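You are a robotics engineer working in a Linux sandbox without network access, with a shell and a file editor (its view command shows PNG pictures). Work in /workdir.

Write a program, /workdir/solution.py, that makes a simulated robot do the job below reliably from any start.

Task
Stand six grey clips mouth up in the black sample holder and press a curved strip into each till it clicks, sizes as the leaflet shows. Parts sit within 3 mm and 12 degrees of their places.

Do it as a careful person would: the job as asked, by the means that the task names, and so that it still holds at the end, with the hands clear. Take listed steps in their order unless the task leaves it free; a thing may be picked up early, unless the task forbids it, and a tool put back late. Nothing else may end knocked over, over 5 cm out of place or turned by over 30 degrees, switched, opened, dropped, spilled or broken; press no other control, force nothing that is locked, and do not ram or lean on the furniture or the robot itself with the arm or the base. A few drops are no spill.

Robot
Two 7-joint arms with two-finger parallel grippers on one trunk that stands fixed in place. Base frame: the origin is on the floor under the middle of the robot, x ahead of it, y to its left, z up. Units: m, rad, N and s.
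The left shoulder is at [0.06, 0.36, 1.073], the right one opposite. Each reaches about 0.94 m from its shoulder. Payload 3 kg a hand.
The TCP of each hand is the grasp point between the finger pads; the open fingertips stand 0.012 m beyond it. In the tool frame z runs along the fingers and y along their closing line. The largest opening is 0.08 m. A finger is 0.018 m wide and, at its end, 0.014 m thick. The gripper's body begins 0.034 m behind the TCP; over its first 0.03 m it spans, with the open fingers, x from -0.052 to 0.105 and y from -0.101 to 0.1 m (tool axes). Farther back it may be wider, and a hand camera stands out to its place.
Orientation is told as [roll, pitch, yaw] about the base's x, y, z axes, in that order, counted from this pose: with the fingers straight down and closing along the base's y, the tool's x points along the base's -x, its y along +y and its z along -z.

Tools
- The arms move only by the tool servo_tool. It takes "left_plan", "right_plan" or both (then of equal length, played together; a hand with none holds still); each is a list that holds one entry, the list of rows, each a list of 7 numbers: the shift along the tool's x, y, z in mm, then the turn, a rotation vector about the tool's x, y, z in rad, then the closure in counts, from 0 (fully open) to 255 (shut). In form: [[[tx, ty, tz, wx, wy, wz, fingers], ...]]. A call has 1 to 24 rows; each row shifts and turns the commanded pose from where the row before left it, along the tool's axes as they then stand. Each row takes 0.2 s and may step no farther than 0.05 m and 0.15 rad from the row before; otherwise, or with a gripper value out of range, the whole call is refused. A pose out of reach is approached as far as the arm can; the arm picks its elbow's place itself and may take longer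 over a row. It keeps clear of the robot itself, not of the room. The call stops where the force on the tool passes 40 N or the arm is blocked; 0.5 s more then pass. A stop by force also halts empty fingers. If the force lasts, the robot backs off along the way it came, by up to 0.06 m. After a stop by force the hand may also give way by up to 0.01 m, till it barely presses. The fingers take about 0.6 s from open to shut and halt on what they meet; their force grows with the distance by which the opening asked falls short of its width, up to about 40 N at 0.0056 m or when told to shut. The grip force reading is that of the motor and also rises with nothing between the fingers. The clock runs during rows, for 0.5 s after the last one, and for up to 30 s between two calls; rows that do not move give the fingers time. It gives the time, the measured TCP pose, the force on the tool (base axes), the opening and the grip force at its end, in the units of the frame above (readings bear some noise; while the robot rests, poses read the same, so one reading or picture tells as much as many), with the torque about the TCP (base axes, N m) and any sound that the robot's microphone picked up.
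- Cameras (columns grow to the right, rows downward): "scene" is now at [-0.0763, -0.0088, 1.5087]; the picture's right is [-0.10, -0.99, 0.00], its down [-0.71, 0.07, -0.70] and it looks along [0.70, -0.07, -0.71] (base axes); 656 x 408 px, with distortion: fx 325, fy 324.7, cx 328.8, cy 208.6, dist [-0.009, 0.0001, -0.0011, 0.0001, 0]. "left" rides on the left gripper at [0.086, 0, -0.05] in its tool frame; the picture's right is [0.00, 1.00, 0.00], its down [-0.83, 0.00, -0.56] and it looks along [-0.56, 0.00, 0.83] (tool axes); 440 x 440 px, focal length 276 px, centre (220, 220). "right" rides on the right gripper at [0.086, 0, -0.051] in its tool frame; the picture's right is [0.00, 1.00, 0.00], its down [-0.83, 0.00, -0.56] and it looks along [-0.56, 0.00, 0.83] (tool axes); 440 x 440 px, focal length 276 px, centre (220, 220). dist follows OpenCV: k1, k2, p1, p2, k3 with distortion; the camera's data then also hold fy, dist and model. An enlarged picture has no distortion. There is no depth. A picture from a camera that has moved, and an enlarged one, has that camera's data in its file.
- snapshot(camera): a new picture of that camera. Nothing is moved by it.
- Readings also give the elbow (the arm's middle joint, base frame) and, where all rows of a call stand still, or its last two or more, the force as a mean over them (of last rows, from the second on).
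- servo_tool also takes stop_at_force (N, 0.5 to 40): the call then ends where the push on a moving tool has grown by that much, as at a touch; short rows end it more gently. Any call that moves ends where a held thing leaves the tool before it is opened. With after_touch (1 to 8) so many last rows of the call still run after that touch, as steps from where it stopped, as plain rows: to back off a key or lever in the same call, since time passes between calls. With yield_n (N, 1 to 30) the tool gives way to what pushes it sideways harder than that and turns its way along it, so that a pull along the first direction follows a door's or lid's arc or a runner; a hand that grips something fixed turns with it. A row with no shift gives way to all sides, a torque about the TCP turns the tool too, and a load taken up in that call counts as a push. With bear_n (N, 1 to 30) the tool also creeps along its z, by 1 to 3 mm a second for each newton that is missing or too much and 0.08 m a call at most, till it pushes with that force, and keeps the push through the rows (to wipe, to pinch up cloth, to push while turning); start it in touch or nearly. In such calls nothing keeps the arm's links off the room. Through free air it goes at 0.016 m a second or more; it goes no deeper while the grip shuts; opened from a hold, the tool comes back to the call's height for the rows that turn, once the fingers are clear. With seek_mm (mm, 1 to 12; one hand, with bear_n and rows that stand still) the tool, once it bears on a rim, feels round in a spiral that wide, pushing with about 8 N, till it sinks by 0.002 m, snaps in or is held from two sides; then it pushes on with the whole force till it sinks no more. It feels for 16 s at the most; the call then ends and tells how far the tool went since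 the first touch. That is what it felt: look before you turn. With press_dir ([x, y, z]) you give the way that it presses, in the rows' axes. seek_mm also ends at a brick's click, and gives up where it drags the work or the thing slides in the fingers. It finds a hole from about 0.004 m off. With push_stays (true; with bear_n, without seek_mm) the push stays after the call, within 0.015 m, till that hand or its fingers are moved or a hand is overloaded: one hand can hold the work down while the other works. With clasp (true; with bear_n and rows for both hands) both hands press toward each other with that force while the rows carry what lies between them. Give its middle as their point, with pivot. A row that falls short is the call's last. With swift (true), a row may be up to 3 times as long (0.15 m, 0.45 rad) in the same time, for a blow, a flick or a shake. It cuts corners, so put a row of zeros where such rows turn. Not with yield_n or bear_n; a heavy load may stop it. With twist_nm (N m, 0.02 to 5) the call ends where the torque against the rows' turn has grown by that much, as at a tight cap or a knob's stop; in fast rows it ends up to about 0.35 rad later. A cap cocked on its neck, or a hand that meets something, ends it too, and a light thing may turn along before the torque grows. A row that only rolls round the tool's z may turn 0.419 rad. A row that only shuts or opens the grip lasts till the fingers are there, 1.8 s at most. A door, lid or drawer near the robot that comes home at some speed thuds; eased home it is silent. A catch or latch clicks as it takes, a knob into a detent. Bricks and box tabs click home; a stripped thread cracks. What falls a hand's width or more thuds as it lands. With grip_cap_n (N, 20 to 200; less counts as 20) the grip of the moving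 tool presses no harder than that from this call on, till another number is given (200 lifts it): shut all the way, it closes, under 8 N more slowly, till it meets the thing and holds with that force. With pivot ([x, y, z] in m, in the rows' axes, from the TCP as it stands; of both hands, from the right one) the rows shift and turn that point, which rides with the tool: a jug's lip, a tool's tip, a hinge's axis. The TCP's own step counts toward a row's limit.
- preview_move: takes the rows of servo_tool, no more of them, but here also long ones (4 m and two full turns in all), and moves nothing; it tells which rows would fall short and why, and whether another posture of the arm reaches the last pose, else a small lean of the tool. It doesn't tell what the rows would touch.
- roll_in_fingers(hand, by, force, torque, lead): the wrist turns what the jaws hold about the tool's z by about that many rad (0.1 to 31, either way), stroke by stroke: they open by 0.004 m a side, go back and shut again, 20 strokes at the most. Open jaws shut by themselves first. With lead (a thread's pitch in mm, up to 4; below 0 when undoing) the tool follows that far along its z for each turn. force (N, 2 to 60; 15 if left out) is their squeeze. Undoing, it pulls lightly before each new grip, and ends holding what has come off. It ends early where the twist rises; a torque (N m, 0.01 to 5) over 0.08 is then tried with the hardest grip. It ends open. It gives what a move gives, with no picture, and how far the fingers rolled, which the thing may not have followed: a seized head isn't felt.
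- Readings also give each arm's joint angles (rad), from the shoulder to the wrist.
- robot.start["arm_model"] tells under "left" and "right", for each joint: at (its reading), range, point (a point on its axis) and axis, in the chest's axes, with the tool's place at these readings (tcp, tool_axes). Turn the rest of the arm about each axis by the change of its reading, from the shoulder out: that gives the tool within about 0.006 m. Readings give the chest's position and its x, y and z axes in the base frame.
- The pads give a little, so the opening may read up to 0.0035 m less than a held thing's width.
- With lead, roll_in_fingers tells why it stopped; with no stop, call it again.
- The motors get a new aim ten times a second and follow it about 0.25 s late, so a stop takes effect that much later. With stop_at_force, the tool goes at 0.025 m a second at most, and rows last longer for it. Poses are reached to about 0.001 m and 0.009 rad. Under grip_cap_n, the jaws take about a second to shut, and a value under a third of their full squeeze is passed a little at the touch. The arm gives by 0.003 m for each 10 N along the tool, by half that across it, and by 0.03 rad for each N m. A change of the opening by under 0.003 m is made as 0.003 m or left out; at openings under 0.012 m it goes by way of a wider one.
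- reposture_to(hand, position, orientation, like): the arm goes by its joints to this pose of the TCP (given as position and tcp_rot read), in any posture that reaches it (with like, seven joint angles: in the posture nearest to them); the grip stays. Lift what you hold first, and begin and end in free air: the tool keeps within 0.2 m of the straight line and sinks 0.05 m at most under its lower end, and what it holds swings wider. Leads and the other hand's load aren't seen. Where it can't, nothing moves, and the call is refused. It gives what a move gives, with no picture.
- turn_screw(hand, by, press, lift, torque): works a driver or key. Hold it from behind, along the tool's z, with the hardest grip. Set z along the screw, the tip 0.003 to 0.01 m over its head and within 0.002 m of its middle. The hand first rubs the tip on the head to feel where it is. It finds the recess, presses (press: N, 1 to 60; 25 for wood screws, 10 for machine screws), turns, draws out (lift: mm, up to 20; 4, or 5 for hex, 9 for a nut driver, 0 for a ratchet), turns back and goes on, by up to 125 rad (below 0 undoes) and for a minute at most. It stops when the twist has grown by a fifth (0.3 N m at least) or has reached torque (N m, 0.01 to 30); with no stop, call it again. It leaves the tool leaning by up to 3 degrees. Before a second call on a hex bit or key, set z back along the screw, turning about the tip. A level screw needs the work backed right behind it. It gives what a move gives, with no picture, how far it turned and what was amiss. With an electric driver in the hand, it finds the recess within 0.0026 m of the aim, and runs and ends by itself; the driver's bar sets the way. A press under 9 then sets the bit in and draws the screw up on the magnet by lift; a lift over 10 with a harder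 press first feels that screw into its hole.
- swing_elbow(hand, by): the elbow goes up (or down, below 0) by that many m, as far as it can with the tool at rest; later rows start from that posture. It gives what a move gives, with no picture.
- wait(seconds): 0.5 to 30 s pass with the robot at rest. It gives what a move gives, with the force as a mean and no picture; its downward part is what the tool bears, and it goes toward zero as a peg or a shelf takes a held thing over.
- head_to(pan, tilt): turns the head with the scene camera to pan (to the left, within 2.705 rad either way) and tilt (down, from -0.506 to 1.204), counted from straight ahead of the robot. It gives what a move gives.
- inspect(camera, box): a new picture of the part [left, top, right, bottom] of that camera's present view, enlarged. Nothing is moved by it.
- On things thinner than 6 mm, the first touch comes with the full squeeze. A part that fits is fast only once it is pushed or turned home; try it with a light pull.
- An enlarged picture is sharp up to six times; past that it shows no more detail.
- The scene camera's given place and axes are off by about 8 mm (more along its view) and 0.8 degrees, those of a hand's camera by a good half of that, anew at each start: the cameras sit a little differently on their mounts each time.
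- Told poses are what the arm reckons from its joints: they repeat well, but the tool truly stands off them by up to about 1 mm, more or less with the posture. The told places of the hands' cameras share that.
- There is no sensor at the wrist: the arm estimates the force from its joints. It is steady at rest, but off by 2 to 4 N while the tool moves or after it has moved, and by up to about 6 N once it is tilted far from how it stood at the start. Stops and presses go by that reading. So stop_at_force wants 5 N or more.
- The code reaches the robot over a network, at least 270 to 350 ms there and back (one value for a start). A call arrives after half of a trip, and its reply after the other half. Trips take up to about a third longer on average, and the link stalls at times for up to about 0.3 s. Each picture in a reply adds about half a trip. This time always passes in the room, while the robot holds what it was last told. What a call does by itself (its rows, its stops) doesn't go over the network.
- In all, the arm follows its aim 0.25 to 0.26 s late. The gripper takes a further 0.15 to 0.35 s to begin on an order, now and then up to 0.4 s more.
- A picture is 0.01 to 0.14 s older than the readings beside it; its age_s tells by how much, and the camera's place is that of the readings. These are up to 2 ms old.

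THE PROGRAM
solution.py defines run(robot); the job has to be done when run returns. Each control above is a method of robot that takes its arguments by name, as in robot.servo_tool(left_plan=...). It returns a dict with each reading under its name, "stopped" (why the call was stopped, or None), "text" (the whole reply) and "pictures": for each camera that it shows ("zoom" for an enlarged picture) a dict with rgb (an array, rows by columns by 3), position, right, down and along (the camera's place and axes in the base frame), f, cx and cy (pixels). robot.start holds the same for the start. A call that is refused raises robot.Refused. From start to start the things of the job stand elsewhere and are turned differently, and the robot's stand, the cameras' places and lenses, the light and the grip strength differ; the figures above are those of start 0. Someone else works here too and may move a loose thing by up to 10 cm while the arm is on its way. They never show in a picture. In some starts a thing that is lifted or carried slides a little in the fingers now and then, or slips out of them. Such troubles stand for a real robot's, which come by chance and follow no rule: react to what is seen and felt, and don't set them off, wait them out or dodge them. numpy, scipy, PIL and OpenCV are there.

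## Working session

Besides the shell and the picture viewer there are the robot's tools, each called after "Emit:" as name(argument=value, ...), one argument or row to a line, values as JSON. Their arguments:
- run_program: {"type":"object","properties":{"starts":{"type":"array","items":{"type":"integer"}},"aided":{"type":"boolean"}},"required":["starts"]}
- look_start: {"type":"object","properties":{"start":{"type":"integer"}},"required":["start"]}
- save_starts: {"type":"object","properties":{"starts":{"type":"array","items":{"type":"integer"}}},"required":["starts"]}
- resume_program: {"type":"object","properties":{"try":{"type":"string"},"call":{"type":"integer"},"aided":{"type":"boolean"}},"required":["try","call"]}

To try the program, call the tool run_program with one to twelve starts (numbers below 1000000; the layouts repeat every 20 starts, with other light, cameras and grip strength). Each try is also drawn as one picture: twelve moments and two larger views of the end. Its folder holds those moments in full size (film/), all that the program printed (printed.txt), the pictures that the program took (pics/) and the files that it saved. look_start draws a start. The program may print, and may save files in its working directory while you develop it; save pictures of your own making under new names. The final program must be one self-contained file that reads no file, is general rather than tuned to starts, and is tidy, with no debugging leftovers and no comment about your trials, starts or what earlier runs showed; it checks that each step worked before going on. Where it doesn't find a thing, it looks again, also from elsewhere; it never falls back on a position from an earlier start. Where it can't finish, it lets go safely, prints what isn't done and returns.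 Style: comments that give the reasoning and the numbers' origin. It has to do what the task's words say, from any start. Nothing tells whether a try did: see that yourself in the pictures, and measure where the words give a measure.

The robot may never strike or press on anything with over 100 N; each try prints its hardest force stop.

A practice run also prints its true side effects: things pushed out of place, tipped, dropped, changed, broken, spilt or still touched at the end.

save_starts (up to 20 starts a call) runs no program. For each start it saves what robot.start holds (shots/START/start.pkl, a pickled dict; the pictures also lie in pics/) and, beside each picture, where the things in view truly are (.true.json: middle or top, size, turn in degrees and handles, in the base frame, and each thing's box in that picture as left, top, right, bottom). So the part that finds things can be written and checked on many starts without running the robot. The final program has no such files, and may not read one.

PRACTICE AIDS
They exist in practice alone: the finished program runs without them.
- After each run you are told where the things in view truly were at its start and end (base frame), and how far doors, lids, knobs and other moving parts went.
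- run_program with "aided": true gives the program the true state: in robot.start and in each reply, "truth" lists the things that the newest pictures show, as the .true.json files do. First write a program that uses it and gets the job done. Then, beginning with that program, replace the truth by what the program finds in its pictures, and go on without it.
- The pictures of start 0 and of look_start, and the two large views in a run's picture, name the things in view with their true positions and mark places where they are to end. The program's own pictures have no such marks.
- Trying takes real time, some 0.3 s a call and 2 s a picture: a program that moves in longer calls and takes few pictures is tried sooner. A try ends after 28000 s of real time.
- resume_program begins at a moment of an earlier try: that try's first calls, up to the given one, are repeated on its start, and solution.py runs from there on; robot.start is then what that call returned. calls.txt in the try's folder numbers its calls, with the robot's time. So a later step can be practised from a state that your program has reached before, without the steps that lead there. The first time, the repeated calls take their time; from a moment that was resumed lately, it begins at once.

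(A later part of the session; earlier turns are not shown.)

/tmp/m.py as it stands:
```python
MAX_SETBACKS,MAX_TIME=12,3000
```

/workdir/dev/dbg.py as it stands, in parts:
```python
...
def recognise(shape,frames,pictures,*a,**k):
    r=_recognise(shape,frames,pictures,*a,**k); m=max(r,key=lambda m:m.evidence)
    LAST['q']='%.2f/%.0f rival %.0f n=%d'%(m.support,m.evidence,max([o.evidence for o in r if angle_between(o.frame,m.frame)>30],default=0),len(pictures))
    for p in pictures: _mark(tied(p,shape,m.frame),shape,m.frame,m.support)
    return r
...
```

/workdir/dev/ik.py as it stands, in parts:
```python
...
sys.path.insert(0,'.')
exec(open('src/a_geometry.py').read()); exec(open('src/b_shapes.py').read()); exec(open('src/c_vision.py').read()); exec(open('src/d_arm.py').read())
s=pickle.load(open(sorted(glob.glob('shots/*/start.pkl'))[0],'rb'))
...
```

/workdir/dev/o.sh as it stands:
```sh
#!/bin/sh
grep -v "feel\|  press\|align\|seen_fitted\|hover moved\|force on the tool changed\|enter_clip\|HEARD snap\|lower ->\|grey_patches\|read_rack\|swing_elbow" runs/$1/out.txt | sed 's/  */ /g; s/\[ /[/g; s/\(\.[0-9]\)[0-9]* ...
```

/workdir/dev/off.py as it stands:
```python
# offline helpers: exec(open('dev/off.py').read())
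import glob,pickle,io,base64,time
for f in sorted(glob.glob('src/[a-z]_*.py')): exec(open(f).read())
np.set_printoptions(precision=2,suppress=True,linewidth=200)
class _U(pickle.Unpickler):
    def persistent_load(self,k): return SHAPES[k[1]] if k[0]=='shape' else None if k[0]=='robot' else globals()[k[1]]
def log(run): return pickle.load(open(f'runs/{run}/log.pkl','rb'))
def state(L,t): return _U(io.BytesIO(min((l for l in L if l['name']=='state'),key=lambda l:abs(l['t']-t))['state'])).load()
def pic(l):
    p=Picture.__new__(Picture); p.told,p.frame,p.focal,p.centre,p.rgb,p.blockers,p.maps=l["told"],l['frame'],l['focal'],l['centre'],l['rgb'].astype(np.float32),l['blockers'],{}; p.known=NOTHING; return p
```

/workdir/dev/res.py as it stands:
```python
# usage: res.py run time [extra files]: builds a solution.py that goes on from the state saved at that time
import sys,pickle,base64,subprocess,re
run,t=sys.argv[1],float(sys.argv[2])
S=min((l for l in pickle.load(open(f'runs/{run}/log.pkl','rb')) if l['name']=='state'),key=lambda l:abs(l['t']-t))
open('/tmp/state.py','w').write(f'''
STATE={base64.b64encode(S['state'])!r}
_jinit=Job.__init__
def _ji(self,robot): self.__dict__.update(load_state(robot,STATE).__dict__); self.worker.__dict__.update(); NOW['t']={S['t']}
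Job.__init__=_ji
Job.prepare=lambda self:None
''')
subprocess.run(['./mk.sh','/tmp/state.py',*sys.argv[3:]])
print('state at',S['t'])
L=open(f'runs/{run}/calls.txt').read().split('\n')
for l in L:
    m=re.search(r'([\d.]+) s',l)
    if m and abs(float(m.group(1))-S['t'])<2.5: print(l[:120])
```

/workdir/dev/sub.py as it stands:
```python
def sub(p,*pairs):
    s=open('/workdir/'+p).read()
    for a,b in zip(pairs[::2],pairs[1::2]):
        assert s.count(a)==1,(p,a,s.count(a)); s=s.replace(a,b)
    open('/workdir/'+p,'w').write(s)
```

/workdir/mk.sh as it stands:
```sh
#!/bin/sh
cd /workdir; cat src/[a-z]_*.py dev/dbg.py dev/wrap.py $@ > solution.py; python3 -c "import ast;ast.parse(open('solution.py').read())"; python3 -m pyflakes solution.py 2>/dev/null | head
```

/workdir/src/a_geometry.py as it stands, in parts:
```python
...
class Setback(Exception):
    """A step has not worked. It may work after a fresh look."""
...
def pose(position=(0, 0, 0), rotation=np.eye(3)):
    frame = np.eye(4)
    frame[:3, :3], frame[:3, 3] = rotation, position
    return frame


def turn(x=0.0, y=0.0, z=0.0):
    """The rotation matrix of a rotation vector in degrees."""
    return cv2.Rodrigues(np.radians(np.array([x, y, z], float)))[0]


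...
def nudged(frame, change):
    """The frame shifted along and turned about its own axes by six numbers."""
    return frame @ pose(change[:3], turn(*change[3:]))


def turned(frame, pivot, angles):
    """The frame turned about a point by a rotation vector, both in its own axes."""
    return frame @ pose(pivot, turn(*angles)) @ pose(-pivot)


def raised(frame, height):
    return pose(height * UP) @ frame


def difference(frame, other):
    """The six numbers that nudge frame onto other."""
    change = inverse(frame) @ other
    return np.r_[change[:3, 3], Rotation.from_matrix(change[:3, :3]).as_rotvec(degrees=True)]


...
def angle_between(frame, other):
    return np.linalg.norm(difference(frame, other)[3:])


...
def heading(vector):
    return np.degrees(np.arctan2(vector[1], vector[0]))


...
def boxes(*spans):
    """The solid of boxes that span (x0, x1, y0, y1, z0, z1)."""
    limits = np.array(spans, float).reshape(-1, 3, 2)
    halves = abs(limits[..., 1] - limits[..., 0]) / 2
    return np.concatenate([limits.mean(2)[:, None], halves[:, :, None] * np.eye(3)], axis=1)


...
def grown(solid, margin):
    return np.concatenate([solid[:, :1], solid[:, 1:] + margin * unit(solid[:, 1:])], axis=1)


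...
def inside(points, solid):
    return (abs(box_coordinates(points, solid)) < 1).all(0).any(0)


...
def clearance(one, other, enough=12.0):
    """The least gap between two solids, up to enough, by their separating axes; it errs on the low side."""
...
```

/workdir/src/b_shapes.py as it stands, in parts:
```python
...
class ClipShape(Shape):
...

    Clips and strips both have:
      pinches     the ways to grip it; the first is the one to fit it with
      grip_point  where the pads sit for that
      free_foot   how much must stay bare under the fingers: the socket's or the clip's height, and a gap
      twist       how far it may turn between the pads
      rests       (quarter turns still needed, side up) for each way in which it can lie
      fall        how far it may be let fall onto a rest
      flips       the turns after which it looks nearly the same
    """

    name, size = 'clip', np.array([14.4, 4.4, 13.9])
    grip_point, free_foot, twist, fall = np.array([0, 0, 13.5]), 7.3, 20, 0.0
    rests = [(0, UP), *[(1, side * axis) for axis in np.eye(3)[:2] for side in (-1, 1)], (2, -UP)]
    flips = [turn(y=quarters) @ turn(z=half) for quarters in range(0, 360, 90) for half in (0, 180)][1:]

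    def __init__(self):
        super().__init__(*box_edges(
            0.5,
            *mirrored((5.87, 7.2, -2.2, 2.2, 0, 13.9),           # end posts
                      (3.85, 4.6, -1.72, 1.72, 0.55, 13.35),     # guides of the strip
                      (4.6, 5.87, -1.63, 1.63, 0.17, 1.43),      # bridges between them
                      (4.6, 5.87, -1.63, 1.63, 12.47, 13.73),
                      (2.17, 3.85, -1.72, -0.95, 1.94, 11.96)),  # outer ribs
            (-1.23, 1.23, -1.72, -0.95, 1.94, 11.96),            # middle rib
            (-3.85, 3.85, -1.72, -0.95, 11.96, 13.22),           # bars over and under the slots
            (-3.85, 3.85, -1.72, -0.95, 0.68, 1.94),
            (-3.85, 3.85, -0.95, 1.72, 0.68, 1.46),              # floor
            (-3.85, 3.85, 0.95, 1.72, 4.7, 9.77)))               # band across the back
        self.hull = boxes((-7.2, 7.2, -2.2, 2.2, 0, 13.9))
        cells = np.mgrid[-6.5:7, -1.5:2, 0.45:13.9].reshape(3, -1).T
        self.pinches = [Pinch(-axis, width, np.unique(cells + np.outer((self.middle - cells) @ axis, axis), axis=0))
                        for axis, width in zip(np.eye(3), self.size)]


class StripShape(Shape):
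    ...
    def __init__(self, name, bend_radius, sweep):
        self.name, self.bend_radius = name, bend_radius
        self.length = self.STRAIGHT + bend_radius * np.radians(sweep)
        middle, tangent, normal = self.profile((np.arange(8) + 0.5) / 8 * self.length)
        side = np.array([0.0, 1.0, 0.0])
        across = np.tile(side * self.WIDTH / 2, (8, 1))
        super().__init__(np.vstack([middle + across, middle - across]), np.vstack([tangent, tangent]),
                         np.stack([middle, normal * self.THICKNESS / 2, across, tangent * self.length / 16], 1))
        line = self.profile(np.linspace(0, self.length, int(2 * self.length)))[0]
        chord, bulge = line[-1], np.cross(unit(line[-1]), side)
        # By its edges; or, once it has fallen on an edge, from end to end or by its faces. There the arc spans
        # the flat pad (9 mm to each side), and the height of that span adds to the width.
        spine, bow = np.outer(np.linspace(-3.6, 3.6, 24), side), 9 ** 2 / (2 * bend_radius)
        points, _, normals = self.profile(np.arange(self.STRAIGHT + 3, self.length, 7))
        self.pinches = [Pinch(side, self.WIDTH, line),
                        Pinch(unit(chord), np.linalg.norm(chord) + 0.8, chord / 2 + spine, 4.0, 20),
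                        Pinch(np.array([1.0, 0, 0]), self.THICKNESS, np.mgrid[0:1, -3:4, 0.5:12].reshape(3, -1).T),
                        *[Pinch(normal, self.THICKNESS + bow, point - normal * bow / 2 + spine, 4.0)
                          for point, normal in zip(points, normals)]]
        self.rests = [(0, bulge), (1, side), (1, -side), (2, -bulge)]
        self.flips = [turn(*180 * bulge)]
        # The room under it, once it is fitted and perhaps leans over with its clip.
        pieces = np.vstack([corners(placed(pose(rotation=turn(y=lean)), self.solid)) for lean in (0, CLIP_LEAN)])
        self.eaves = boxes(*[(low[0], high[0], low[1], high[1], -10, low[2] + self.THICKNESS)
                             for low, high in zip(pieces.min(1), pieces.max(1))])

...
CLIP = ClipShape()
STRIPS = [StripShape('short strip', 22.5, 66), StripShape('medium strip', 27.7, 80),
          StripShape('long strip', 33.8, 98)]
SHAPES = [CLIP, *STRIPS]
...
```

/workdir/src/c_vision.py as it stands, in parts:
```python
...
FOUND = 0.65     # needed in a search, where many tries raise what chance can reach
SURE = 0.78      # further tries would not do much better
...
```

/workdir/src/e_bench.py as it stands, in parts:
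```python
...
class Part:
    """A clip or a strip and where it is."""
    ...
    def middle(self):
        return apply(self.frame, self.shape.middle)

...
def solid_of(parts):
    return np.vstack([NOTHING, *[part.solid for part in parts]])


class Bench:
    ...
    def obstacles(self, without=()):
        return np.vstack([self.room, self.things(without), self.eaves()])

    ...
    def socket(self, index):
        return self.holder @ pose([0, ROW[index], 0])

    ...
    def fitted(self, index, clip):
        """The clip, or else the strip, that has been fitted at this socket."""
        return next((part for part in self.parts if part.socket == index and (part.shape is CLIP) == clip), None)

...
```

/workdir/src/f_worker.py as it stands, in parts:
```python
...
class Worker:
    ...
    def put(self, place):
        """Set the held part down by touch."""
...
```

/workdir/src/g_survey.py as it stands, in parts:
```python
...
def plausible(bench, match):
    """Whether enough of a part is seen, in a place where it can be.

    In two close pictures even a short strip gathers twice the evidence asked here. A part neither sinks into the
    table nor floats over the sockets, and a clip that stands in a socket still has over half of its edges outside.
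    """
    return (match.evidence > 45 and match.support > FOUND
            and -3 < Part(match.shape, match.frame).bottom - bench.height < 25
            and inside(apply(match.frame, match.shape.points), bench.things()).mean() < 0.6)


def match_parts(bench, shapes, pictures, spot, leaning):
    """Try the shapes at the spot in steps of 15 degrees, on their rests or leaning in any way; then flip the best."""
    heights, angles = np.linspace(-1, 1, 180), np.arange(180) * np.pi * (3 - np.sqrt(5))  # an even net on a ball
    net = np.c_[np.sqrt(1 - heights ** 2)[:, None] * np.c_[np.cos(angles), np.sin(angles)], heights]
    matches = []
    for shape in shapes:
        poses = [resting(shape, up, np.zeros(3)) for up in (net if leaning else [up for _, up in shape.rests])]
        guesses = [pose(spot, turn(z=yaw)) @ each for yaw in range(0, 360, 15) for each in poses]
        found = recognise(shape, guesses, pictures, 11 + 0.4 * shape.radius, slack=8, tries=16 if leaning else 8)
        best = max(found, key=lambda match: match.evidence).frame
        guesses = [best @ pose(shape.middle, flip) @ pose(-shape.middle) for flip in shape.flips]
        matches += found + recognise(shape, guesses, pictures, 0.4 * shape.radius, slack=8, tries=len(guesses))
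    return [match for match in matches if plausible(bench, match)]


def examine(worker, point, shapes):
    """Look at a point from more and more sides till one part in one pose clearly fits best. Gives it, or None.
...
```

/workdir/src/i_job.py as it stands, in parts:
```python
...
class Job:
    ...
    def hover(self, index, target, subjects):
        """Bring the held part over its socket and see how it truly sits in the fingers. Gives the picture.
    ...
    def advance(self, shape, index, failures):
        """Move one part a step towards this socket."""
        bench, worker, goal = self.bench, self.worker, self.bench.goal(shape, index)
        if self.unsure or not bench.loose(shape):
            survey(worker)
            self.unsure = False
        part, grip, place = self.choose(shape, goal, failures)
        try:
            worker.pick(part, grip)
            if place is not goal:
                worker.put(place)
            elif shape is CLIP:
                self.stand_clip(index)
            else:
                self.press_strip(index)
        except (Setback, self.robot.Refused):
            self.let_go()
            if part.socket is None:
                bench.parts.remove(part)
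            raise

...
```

View /workdir/pics/m.png

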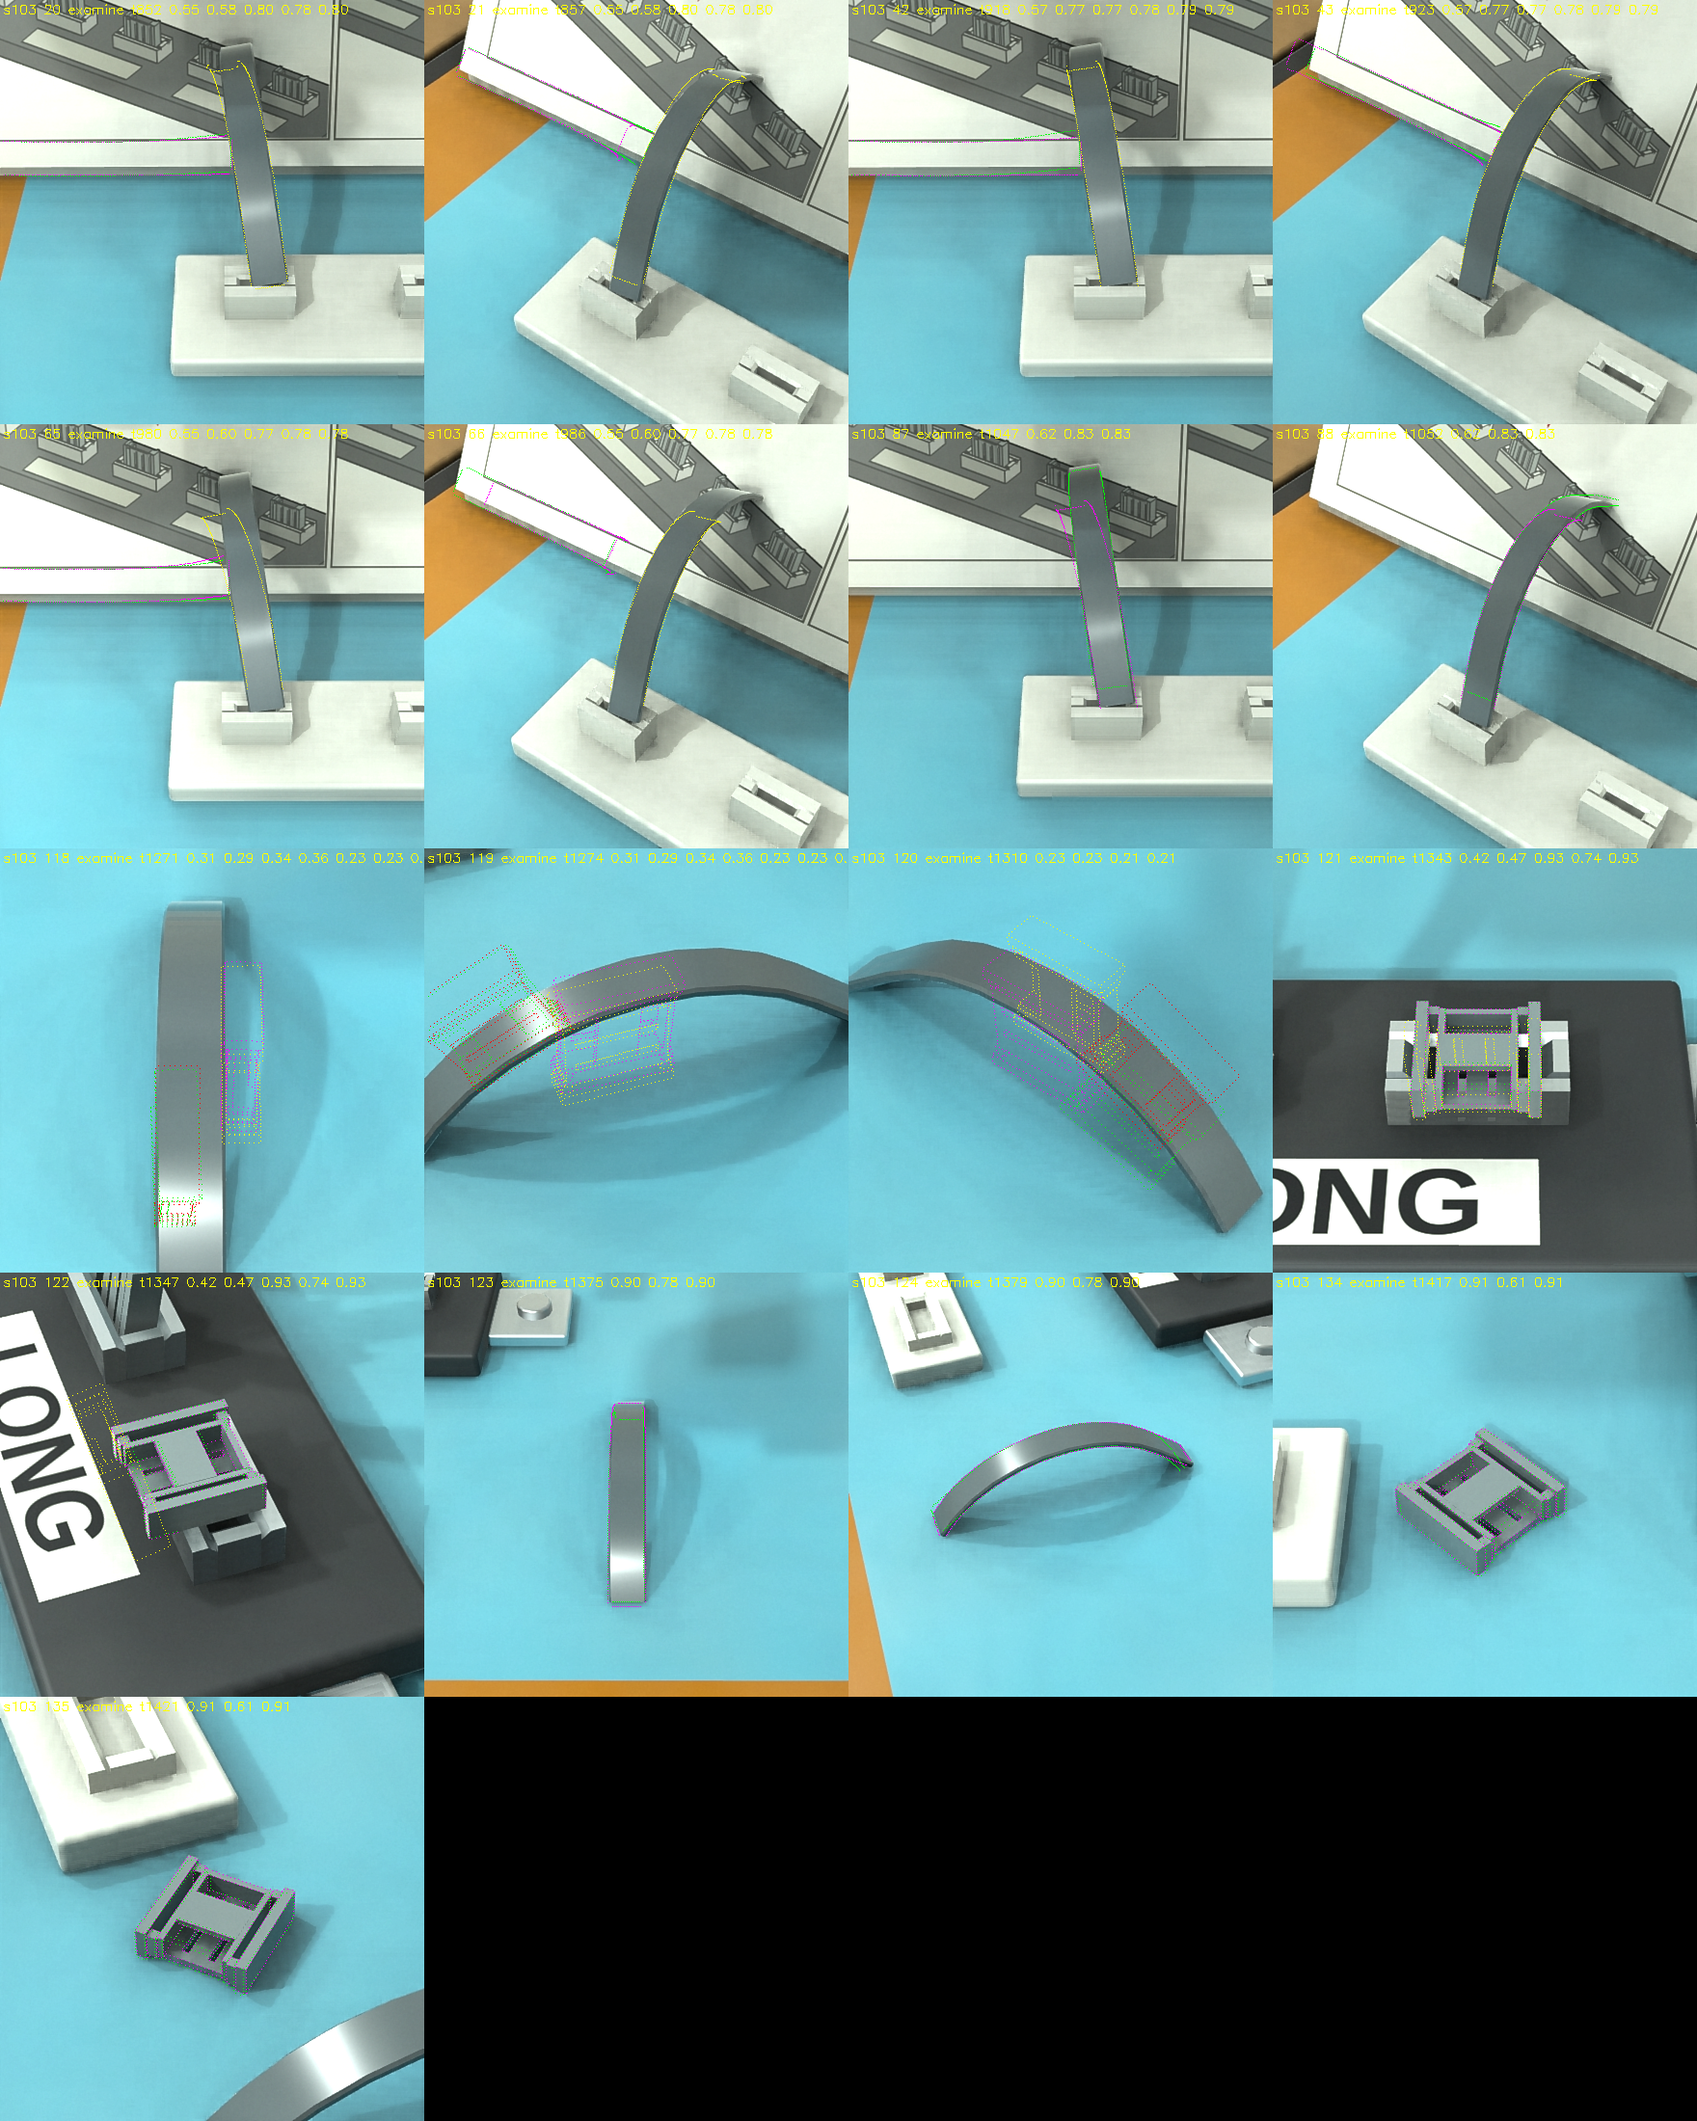

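```bash
cd /workdir/dev; cat > /tmp/e.py <<'E'
from sub import sub
sub('src/b_shapes.py',
'''      flips       the turns after which it looks nearly the same
''','''      doubles     the moves after which it looks nearly the same: turned over, or slid along its arc
''',
'''    flips = [turn(y=quarters) @ turn(z=half) for quarters in range(0, 360, 90) for half in (0, 180)][1:]
''','',
'''        self.hull = boxes((-7.2, 7.2, -2.2, 2.2, 0, 13.9))
''','''        self.hull = boxes((-7.2, 7.2, -2.2, 2.2, 0, 13.9))
        self.doubles = [turned(turned(pose(), self.middle, (0, quarters, 0)), self.middle, (0, 0, half))
                        for quarters in range(0, 360, 90) for half in (0, 180)][1:]
''',
'''        self.flips = [turn(*180 * bulge)]
''','''        centre = np.array([bend_radius, 0, self.STRAIGHT])
        self.doubles = [turned(turned(pose(), chord / 2, half * bulge), centre, (0, slide, 0))
                        for half in (0, 180) for slide in range(-24, 25, 12)]
''')
sub('src/g_survey.py',
'''        guesses = [best @ pose(shape.middle, flip) @ pose(-shape.middle) for flip in shape.flips]
        matches += found + recognise(shape, guesses, pictures, 0.4 * shape.radius, slack=8, tries=len(guesses))
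''','''        guesses = [best @ double for double in shape.doubles]
        matches += found + recognise(shape, guesses, pictures, 0.4 * shape.radius, slack=8, tries=len(guesses))
''')
E
PYTHONPATH=. python3 /tmp/e.py; cd ..; cat > /tmp/t.py <<'E'
exec(open('dev/off.py').read())
L=log('054_start103'); B=state(L,826).bench
E=[l for l in L if l['name']=='examine']
for k in (0,2,4,6):
    ps=[pic(l) for l in E[k:k+2]]
    for p,l in zip(ps,E[k:k+2]): p.frame=nudged(l['told'],state(L,826).arm.mount); p.known=grown(solid_of(B.parts),1.5)
    spot=np.array([824.5,0,B.height+8])
    for lean in (False,True):
        t0=time.process_time(); ms=match_parts(B,[STRIPS[2]],ps,spot,lean)
        print(k,lean,'%.0fs'%(time.process_time()-t0))
        for m in sorted(ms,key=lambda m:-m.evidence)[:4]:
            P=Part(m.shape,m.frame); print('   %.2f %.0f'%(m.support,m.evidence),P.middle,m.frame[2,:3],'%.0f'%heading(m.frame[:3,0]),'bottom %.1f gap %.1f'%(P.bottom-B.height,clearance(P.solid,B.obstacles())))
E
python3 /tmp/t.py
```

```text
0 False 3s
   0.87 151 [828.47  -8.04 759.24] [-0.24 -0.12  0.96] 3 bottom -0.8 gap -6.8
   0.85 141 [827.96  -7.71 758.03] [-0.99  0.11  0.05] -109 bottom -2.0 gap -7.5
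   0.81 122 [827.62  -7.53 758.06] [-0.23 -0.09  0.97] 5 bottom -2.1 gap -7.3
0 True 17s
   0.83 155 [827.81  26.85 767.3 ] [ 0.47  0.71 -0.52] 123 bottom 15.8 gap 12.0
   0.81 148 [827.97  23.9  767.55] [ 0.39  0.69 -0.61] 114 bottom 15.1 gap 12.0
   0.81 145 [828.72  27.02 766.76] [ 0.6  -0.69 -0.4 ] -136 bottom 15.2 gap 12.0
   0.80 145 [831.1   26.13 763.81] [ 0.37  0.72 -0.59] 114 bottom 11.6 gap 8.4
2 False 3s
   0.83 139 [828.9   -7.6  758.65] [-0.3  -0.09  0.95] 5 bottom 0.1 gap -5.9
   0.83 134 [829.27  -8.02 758.55] [-0.99  0.11  0.06] -115 bottom -1.2 gap -7.2
2 True 15s
   0.82 149 [827.06  26.54 767.74] [ 0.56 -0.71 -0.42] -134 bottom 16.4 gap 12.0
   0.82 149 [827.43  25.29 767.31] [ 0.58 -0.72 -0.38] -138 bottom 16.0 gap 12.0
   0.81 146 [826.31  24.5  768.43] [ 0.59 -0.72 -0.37] -139 bottom 17.2 gap 12.0
   0.79 137 [826.08  23.96 768.67] [ 0.64 -0.72 -0.28] -149 bottom 16.8 gap 12.0
4 False 3s
   0.88 157 [828.29  -7.95 758.59] [-0.99  0.11  0.08] -120 bottom -0.8 gap -6.8
   0.81 132 [829.46  -7.2  758.37] [-0.38 -0.09  0.92] 4 bottom 1.8 gap -4.2
4 True 21s
   0.80 143 [843.    25.88 752.26] [-0.6   0.72  0.36] -40 bottom 4.7 gap -1.1
   0.78 132 [843.94  25.66 751.33] [-0.38 -0.71  0.59] 66 bottom 0.7 gap -6.6
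   0.77 126 [824.62  24.76 770.69] [ 0.67 -0.7  -0.23] -154 bottom 18.5 gap 12.0
   0.77 121 [838.54  28.19 756.33] [-0.6 -0.7  0.4] 44 bottom 9.5 gap 5.7
6 False 4s
   0.90 203 [834.17  -8.01 763.34] [-0.54 -0.13  0.83] -1 bottom 11.6 gap -1.8
   0.84 157 [830.17  -8.34 762.03] [-0.96  0.13  0.24] -148 bottom 6.3 gap -4.6
   0.87 150 [827.16  -8.77 759.66] [-0.21 -0.13  0.97] 3 bottom -1.0 gap -7.0
   0.85 148 [828.17  -9.2  760.2 ] [-0.99  0.14  0.09] -118 bottom 1.0 gap -5.0
6 True 22s
   0.83 155 [826.03  25.69 768.68] [ 0.46  0.71 -0.53] 121 bottom 17.1 gap 12.0
   0.83 147 [826.24  28.34 768.91] [ 0.5  -0.69 -0.52] -124 bottom 17.3 gap 12.0
   0.82 147 [827.25  26.82 768.05] [ 0.58 -0.69 -0.44] -132 bottom 16.4 gap 12.0
   0.81 143 [826.72  26.67 768.47] [ 0.58 -0.69 -0.43] -133 bottom 16.9 gap 12.0
```

```bash
cd /workdir/dev; cat > /tmp/e.py <<'E'
from sub import sub
sub('src/g_survey.py',
'''        found = recognise(shape, guesses, pictures, 11 + 0.4 * shape.radius, slack=8, tries=16 if leaning else 8)
        best = max(found, key=lambda match: match.evidence).frame
        guesses = [best @ double for double in shape.doubles]
        matches += found + recognise(shape, guesses, pictures, 0.4 * shape.radius, slack=8, tries=len(guesses))
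    return [match for match in matches if plausible(bench, match)]
''','''        found = recognise(shape, guesses, pictures, 11 + 0.4 * shape.radius, slack=8, tries=16 if leaning else 8)
        beaten = -np.inf
        while (best := max(found, key=lambda match: match.evidence)).evidence > beaten + 5:
            beaten, guesses = best.evidence, [best.frame @ double for double in shape.doubles]
            found += recognise(shape, guesses, pictures, 0.4 * shape.radius, slack=8, tries=len(guesses))
        matches += found
    return [match for match in matches if plausible(bench, match)]
''',
'''on their rests or leaning in any way; then flip the best."""
''','''on their rests or leaning in any way.

    Then the best match's doubles are tried, for as long as that gains more than a fit's scatter.
    """
''',
'''    In two close pictures even a short strip gathers twice the evidence asked here. A part neither sinks into the
    table nor floats over the sockets, and a clip that stands in a socket still has over half of its edges outside.
    """
    return (match.evidence > 45 and match.support > FOUND
            and -3 < Part(match.shape, match.frame).bottom - bench.height < 25
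''','''    In two close pictures even a short strip gathers twice the evidence asked here. A part rests on something between
    the table and the sockets' tops, and a clip that stands in a socket still has over half of its edges outside.
    """
    part = Part(match.shape, match.frame)
    return (match.evidence > 45 and match.support > FOUND
            and -3 < part.bottom - bench.height < 25 and clearance(part.solid, bench.obstacles()) < 5
''')
E
PYTHONPATH=. python3 /tmp/e.py; cd ..; python3 /tmp/t.py
```

```text
0 False 11s
   0.91 215 [831.9   -8.54 764.54] [-0.55 -0.15  0.82] -2 bottom 13.0 gap -0.0
   0.91 206 [832.62  -8.32 764.25] [-0.56 -0.14  0.82] -2 bottom 13.2 gap -0.5
   0.89 204 [831.71  -8.59 764.81] [-0.55 -0.15  0.82] -2 bottom 13.4 gap 0.4
   0.90 204 [831.59  -8.26 764.79] [-0.91  0.14  0.38] -157 bottom 13.0 gap -0.0
0 True 22s
   0.70 88 [842.29  33.2  753.52] [ 0.29  0.69 -0.66] 107 bottom 0.1 gap -7.8
2 False 9s
   0.92 221 [831.34  -8.62 765.17] [-0.55 -0.15  0.82] -2 bottom 13.7 gap 0.7
   0.91 214 [831.63  -8.62 765.12] [-0.55 -0.15  0.82] -2 bottom 13.8 gap 0.8
   0.92 212 [831.06  -8.9  765.18] [-0.54 -0.15  0.83] -2 bottom 13.4 gap 0.4
   0.91 209 [830.63  -8.98 765.08] [-0.57 -0.15  0.81] -2 bottom 14.2 gap 1.2
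2 True 21s
   0.71 87 [834.68  28.62 759.48] [-0.71 -0.66  0.25] 28 bottom 7.5 gap 4.1
4 False 9s
   0.92 223 [831.62  -8.43 764.52] [-0.55 -0.14  0.82] -1 bottom 13.2 gap 0.2
   0.90 200 [832.54  -8.26 764.58] [-0.9   0.14  0.4 ] -158 bottom 13.5 gap -0.4
   0.90 200 [834.35  -7.87 762.44] [-0.53 -0.13  0.83] -1 bottom 10.5 gap -2.5
   0.89 198 [832.97  -8.02 763.34] [-0.55 -0.13  0.83] -1 bottom 11.8 gap -1.2
4 True 23s
   0.80 143 [843.    25.88 752.26] [-0.6   0.72  0.36] -40 bottom 4.7 gap -1.1
   0.78 132 [843.94  25.66 751.33] [-0.38 -0.71  0.59] 66 bottom 0.7 gap -6.6
   0.66 67 [833.78  24.24 760.25] [ 0.28  0.75 -0.6 ] 110 bottom 7.8 gap 3.4
6 False 9s
   0.93 214 [833.69  -8.18 762.66] [-0.52 -0.14  0.84] -1 bottom 10.4 gap -2.6
   0.92 214 [833.3   -8.49 763.3 ] [-0.53 -0.14  0.83] -2 bottom 11.3 gap -1.7
   0.90 203 [834.17  -8.01 763.34] [-0.54 -0.13  0.83] -1 bottom 11.6 gap -1.8
   0.88 202 [832.24  -8.37 764.59] [-0.89  0.14  0.43] -159 bottom 14.1 gap -0.6
6 True 26s
   0.70 85 [845.33  24.08 751.19] [ 0.35 -0.72 -0.59] -113 bottom -1.0 gap -10.3
   0.66 64 [844.85  30.54 751.6 ] [ 0.28  0.7  -0.66] 106 bottom -1.8 gap -11.0
```

```bash
cd /workdir/dev; cat > /tmp/e.py <<'E'
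from sub import sub
sub('src/i_job.py',
'''                worker.put(place)
            elif shape is CLIP:
''','''                worker.put(place)
                if shape is not CLIP:  # it may have bounced, and its ends are best told apart on the bare mat
                    bench.parts.remove(part)
                    self.unsure = True
            elif shape is CLIP:
''')
E
PYTHONPATH=. python3 /tmp/e.py; cd ..; cat > dev/reg.py <<'E'
# regression of the recogniser on recorded examine pictures: the logged best fit against the present code's
exec(open('dev/off.py').read())
import sys
for run in sys.argv[1:]:
    L=log(run); groups=[]; prev=None
    for l in L:
        if l['name']=='examine':
            if prev is None or prev['name']!='examine' or not prev['fits'] and len(groups[-1])>1 or (prev['fits'] and l['fits'] and not np.allclose(prev['fits'][-1][1],l['fits'][-1][1])): groups.append([])
            groups[-1].append(l)
        prev=l
    S=[l for l in L if l['name']=='state']
    for g in groups:
        if len(g)<2 or not g[-1]['fits']: continue
        q=float(g[-1]['text'].split()[-1]); name,f=g[-1]['fits'][-1][:2]
        if q<0.65: continue
        J=state(L,max([s['t'] for s in S if s['t']<=g[0]['t']] or [0])); B=J.bench
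        shape=next(s for s in SHAPES if s.name==name); P=Part(shape,f)
        ps=[pic(l) for l in g]
        for p,l in zip(ps,g): p.frame=nudged(l['told'],J.arm.mount); p.known=grown(solid_of(B.parts),1.5)
        spot=np.r_[P.middle[:2]+2,B.height+8*inside(P.middle[None],grown(B.fixtures,6))[0]]
        t0=time.process_time(); ms=match_parts(B,[shape],ps,spot,False)
        if not any(m.support>SURE for m in ms): ms+=match_parts(B,[shape],ps,spot,True)
        if not ms: print(run,int(g[0]['t']),name,q,'NOTHING',P.middle,'gap',clearance(P.solid,B.obstacles())); continue
        m=max(ms,key=lambda m:m.evidence)
        bad=angle_between(m.frame,f)>8 or np.linalg.norm(Part(shape,m.frame).middle-P.middle)>3
        print(run,int(g[0]['t']),name,q,'-> %.2f/%.0f gap %.1f %.0fs'%(m.support,m.evidence,clearance(Part(shape,m.frame).solid,B.obstacles()),time.process_time()-t0),'DIFF %s'%difference(f,m.frame) if bad else '',flush=True)
E
ls runs | grep "^05[0-2]\|^04[5-9]"; (python3 dev/reg.py $(ls runs | grep "^05[12]") > /tmp/r1.txt 2>&1 &  python3 dev/reg.py 050_start72 053_start100 053_start102 053_start103 053_start105 > /tmp/r2.txt 2>&1; wait); wc -l /tmp/r?.txt; grep -h "DIFF\|NOTHING\|Error" /tmp/r?.txt; cat /tmp/r?.txt | grep -o "gap [-0-9.]*" | sort -k2 -n | tail -4; grep strip /tmp/r1.txt | cut -c1-70 | head -30
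```

```text
045_start99
046_start99
047_start99
048_start72
049_start72
050_start72
051_start99
052_start99
  23 /tmp/r1.txt
  33 /tmp/r2.txt
  56 total
050_start72 819 long strip 0.95 -> 0.95/228 gap -1.5 5s DIFF [ 0.16 -2.78  2.48 -0.38  1.15  1.01]
gap 1.9
gap 1.9
gap 2.0
gap 2.0
051_start99 462 short strip 0.82 -> 0.92/132 gap 0.7 4s 
051_start99 557 short strip 0.95 -> 0.96/223 gap 1.3 9s 
051_start99 686 medium strip 0.89 -> 0.93/174 gap 1.9 5s 
051_start99 772 medium strip 0.85 -> 0.85/122 gap -0.8 3s 
051_start99 852 medium strip 0.91 -> 0.91/166 gap 1.6 3s 
052_start99 853 medium strip 0.93 -> 0.97/193 gap 1.4 4s 
052_start99 914 medium strip 0.81 -> 0.92/170 gap 0.1 8s 
052_start99 964 medium strip 0.92 -> 0.92/172 gap 1.1 4s 
052_start99 1039 medium strip 0.92 -> 0.93/176 gap 1.5 6s 
052_start99 1189 medium strip 0.91 -> 0.91/166 gap 2.0 4s 
052_start99 1241 medium strip 0.9 -> 0.92/172 gap 0.8 6s 
052_start99 1372 long strip 0.89 -> 0.87/186 gap 0.3 9s 
052_start99 1490 long strip 0.84 -> 0.90/169 gap -2.5 5s 
052_start99 1537 long strip 0.85 -> 0.93/186 gap -1.5 5s 
052_start99 1582 long strip 0.89 -> 0.91/183 gap 0.8 8s 
052_start99 1638 long strip 0.88 -> 0.90/184 gap -2.0 5s 
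052_start99 1682 long strip 0.86 -> 0.87/245 gap -4.7 8s 
052_start99 1749 long strip 0.81 -> 0.84/216 gap -3.0 15s 
052_start99 1822 long strip 0.9 -> 0.89/171 gap -1.3 5s 
052_start99 1874 long strip 0.79 -> 0.90/184 gap -6.3 7s 
052_start99 1920 long strip 0.79 -> 0.88/177 gap -2.4 8s 
052_start99 1964 long strip 0.84 -> 0.85/236 gap -5.0 7s 
052_start99 2030 long strip 0.87 -> 0.93/279 gap -4.7 10s 
```

```bash
cd /workdir; cat > dev/x_back.py <<'E'

_ps=Job.press_strip; TRIES=[0]
def ps(self,index):
    TRIES[0]+=1
    if TRIES[0]<=3:
        self.hover(index, raised(self.bench.socket(index), CLIP.size[2] + 9), [self.bench.fitted(index,True)])
        raise Setback('injected')
    return _ps(self,index)
Job.press_strip=ps
E
python3 dev/res.py 053_start103 740.7 /tmp/m.py dev/x_back.py | head -3; sed -n 526,529p runs/053_start103/calls.txt
```

```text
state at 740.7
526 739.3 s servo_tool
527 740.7 s servo_tool
526 739.3 s servo_tool
527 740.7 s servo_tool
528 741.1 s inspect
529 741.7 s preview_move
```

Emit:
resume_program(
  try="053_start103",
  call=528,
)

```text
start 103: the program ran to its end; ended at 1046 s after 241 calls; force stops 0; side effects: none; picture: runs/055_start103/film.png
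truly, at the start (base frame, m): upright grey clip middle [0.76, -0.111, 0.747], turned 128.0 degrees; upright grey clip middle [0.742, 0.03, 0.747], turned 104.0 degrees; upright grey clip middle [0.588, -0.142, 0.747], turned -149.0 degrees; upright grey clip middle [0.637, 0.043, 0.747], turned -107.0 degrees; upright grey clip middle [0.664, -0.252, 0.747], turned -57.0 degrees; upright grey clip middle [0.8, -0.24, 0.747], turned 100.0 degrees; short sample strip middle [0.812, -0.154, 0.762], turned -90.0 degrees; short sample strip middle [0.812, -0.046, 0.762], turned -90.0 degrees; medium sample strip middle [0.817, -0.19, 0.765], turned -90.0 degrees; medium sample strip middle [0.817, -0.082, 0.765], turned -90.0 degrees; long sample strip middle [0.825, -0.01, 0.768], turned -90.0 degrees; long sample strip middle [0.825, -0.118, 0.768], turned -90.0 degrees; white sample box lid flap middle [0.595, 0.16, 0.741], turned to 0.0 degrees (shut 90.0, open 0.0); white sample box right lid wing middle [0.479, 0.253, 0.741], turned to 0.0 degrees (shut 90.0, open 0.0); white sample box lid middle [0.595, 0.256, 0.741], turned to 0.0 degrees (shut 90.0, open 0.0); ink pad middle [0.51, -0.598, 0.828], turned -180.0 degrees
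truly, at the end (base frame, m): upright grey clip middle [0.711, -0.19, 0.755], turned -90.0 degrees; upright grey clip middle [0.711, -0.01, 0.755], turned -90.0 degrees; upright grey clip middle [0.711, -0.081, 0.755], turned -90.0 degrees; upright grey clip middle [0.71, -0.046, 0.755], turned -90.0 degrees; upright grey clip middle [0.711, -0.118, 0.755], turned -90.0 degrees; upright grey clip middle [0.711, -0.154, 0.755], turned -90.0 degrees; short sample strip middle [0.716, -0.046, 0.766], turned -89.0 degrees; short sample strip middle [0.719, -0.01, 0.765], turned -90.0 degrees; medium sample strip middle [0.725, -0.118, 0.768], turned -89.0 degrees; medium sample strip middle [0.725, -0.081, 0.768], turned -90.0 degrees; long sample strip middle [0.733, -0.19, 0.77], turned -90.0 degrees; long sample strip middle [0.733, -0.153, 0.77], turned -88.0 degrees; leaflet middle [0.944, -0.13, 0.873], turned -90.0 degrees; white sample box right side middle [0.469, 0.462, 0.741], turned to 0.0 degrees (shut 90.0, open 0.0); white sample box lid flap middle [0.595, 0.16, 0.741], turned to 0.0 degrees (shut 90.0, open 0.0); white sample box right back ear middle [0.469, 0.357, 0.741], turned to 0.0 degrees (shut 90.0, open 0.0)
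truly, parts that move: white sample box lid flap turns from 90 (shut) to 0 (open) degrees: 0 at the start, 0 to 0 on the way, 0 at the end; white sample box right lid wing turns from 90 (shut) to 0 (open) degrees: 0 at the start, 0 to 0 on the way, 0 at the end; white sample box lid turns from 90 (shut) to 0 (open) degrees: 0 at the start, 0 to 0 on the way, 0 at the end; white sample box right side turns from 90 (shut) to 0 (open) degrees: 0 at the start, 0 to 0 on the way, 0 at the end; white sample box right back ear turns from 90 (shut) to 0 (open) degrees: 0 at the start, 0 to 0 on the way, 0 at the end; white sample box right front ear turns from 90 (shut) to 0 (open) degrees: -0 at the start, -0 to -0 on the way, -0 at the end; white sample box left lid wing turns from 90 (shut) to 0 (open) degrees: 0 at the start, 0 to 0 on the way, 0 at the end
```

```bash
cd /workdir; dev/o.sh 055_start103 150 | grep -v "unreachable \[71"| head -60
```

```text
 740.7 == STEP long strip 5
 740.7 next_move -> long strip at [823.2 -10.7 769.4] up=[-0.0 -0. 1. ] yaw=0 slack 0.0: w=7.4 pick [808.6 -10.7 774.2 0.0 -13. -0. ] to GOAL (0.2s)
 756.0 pick -> q=0.9 [822.6 -9.2 769.4] w=6.7 dev [0.0 0. -0.7 0. 0.1 0. ]
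 756.0 carry long strip tip height 79 legs [3, 2]
 756.0 unreachable [697. -190. 790. 0. -16. 0.]
 756.0 carry long strip tip height 89 legs [3, 1]
 764.9 carry long strip tip height 49 legs [3, 1]
 767.8 SETBACK injected q 0.9
 770.0 carry long strip tip height 83 legs [3, 1]
 779.8 sink -> (np.True_, 3, array([0.5, -0.2, 0.7])) (0.0s)
 785.5 == STEP long strip 5
 793.3 read_row -> ['l', None, None, None, None, None] (5.0s)
 793.3 next_move -> long strip at [823.2 -10.7 769.4] up=[-0.0 -0. 1. ] yaw=0 slack 1.5: w=7.4 pick [808.6 -10.7 774.2 0.0 -13. -0. ] to GOAL (0.2s)
 814.5 pick -> q=0.9 [822.6 -8.7 769.4] w=6.7 dev [0.3 0. 0.2 0. -0.1 0. ]
 814.5 carry long strip tip height 78 legs [3, 2]
 814.5 unreachable [697. -190. 789. 0. -16. 0.]
 814.5 carry long strip tip height 88 legs [3, 1]
 823.6 carry long strip tip height 47 legs [3, 1]
 826.5 SETBACK injected q 0.8
 828.6 carry long strip tip height 82 legs [3, 1]
 840.4 STOP right [807.7 -9.1 773.9] [1.7 0.6 -0.3] it sank and bears again, or is held from two sides; the commande
 840.4 SEEK foot [94.4 -0.8 -1.8] F [1.7 0.6 -0.3] stance [-1.5 -2.1 -8. -0.3 -0.6 -0.0] | ['stopped', 'text', 'time', 'the right tool went since the 
 840.4 sink -> (np.True_, 3, array([-0.2, -1.1, 0.1])) (0.0s)
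 846.2 == STEP long strip 5
 854.1 read_row -> ['l', None, None, None, None, None] (4.5s)
 854.1 next_move -> long strip at [823.2 -10.7 769.4] up=[-0.0 -0. 1. ] yaw=0 slack 3.0: w=7.4 pick [808.6 -10.7 774.2 0.0 -13. -0. ] to GOAL (0.2s)
 875.0 pick -> q=0.9 [823.1 -9.3 769.4] w=6.7 dev [0.7 0. 0.4 0. 0.2 0. ]
 875.0 carry long strip tip height 77 legs [3, 2]
 875.0 unreachable [696. -190. 789. 0. -16. -0.]
 875.0 carry long strip tip height 87 legs [3, 1]
 885.1 carry long strip tip height 49 legs [3, 1]
 888.1 SETBACK injected q 0.9
 890.4 carry long strip tip height 84 legs [3, 1]
 902.1 STOP right [809.8 -8.9 780.4] [1. -0.1 -1.5] it sank and bears again, or is held from two sides; the commande
 902.1 SEEK foot [95.8 -0.3 3.3] F [1. -0.1 -1.5] stance [0.2 -0.5 -0.7 0.4 -0.9 0.5] | ['stopped', 'text', 'time', 'the right tool went since the fir
 902.1 sink -> (np.False_, 3, array([0.7, -0.3, 5.3])) (0.0s)
 902.1 carry long strip tip height 44 legs [3, 1]
 912.1 STOP right [809.8 -9.4 780.2] [-0.1 0.4 -1. ] it sank and bears again, or is held from two sides; the commande
 912.1 SEEK foot [95.9 -0.7 3.1] F [-0.1 0.4 -1. ] stance [0.2 -1.0 -0.8 -0.3 -1.1 0.6] | ['stopped', 'text', 'time', 'the right tool went since the f
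 912.1 sink -> (np.False_, 4, array([0.8, -0.7, 5.1])) (0.0s)
 912.1 carry long strip tip height 44 legs [3, 1]
 921.9 STOP right [808.9 -10.3 779.8] [2. 0.2 -2.5] it sank and bears again, or is held from two sides; the commande
 921.9 SEEK foot [95.0 -1.4 2.7] F [2. 0.2 -2.5] stance [-0.6 -1.9 -0.9 -1.3 -1.1 0.8] | ['stopped', 'text', 'time', 'the right tool went since the fi
 921.9 sink -> (np.False_, 5, array([-0.0, -1.4, 4.7])) (0.0s)
 921.9 carry long strip tip height 44 legs [3, 1]
 934.1 STOP right [809.7 -9.9 780.3] [3. 0.5 0.3] it sank and bears again, or is held from two sides; the commande
 934.1 SEEK foot [95.5 -0.9 3.2] F [3. 0.5 0.3] stance [0.1 -1.5 -4.2 -0.6 -0.6 1.0] | ['stopped', 'text', 'time', 'the right tool went since the firs
 934.1 sink -> (np.False_, 6, array([0.4, -1.0, 5.2])) (0.0s)
 934.1 unreachable [636. 44. 869. 0. 34. -0.]
 934.1 carry long strip tip height 49 legs [3, 1]
 952.5 == STEP long strip 5
 960.6 read_row -> [None, None, None, None, None, None] (4.1s)
 982.2 examine -> [643.6 45.5 744.3] => long strip at [642.3 42.2 742.9] up=[-0.7 0. 0.6] yaw=-30 q=0.9/240 rival 173 n=2 (3.8s)
 982.2 next_move -> long strip at [642.3 42.2 742.9] up=[-0.7 0. 0.6] yaw=-30 slack 4.5: w=7.4 pick [636.6 45.4 756.8 -29.8 33.7 0. ] to GOAL (0.1s)
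 999.3 pick -> q=0.8 [640.9 43.6 742.9] w=6.7 dev [-0.0 0. -0.5 0. -0.0 0. ]
 999.3 carry long strip tip height 39 legs [3, 1]
1007.6 carry long strip tip height 48 legs [3, 1]
1024.7 press_home -> True F=[-0.6 -1.2 8.6] foot z 1.6 (0.0s)
1038.7 read_row -> ['s', 'm', 'l', 's', 'm', 'l'] (3.2s)
1046.1 END
```

```bash
cd /workdir; cp -r src old/src_055; ./mk.sh /tmp/m.py; python3 dev/lint.py
```

```text
unused ['_', 'run']
undefined set()
blank lines before ----||def pose(position=(0, 0, 0), rotat
blank lines before ----||def boxes(*spans):|    """The soli
1820 lines
```

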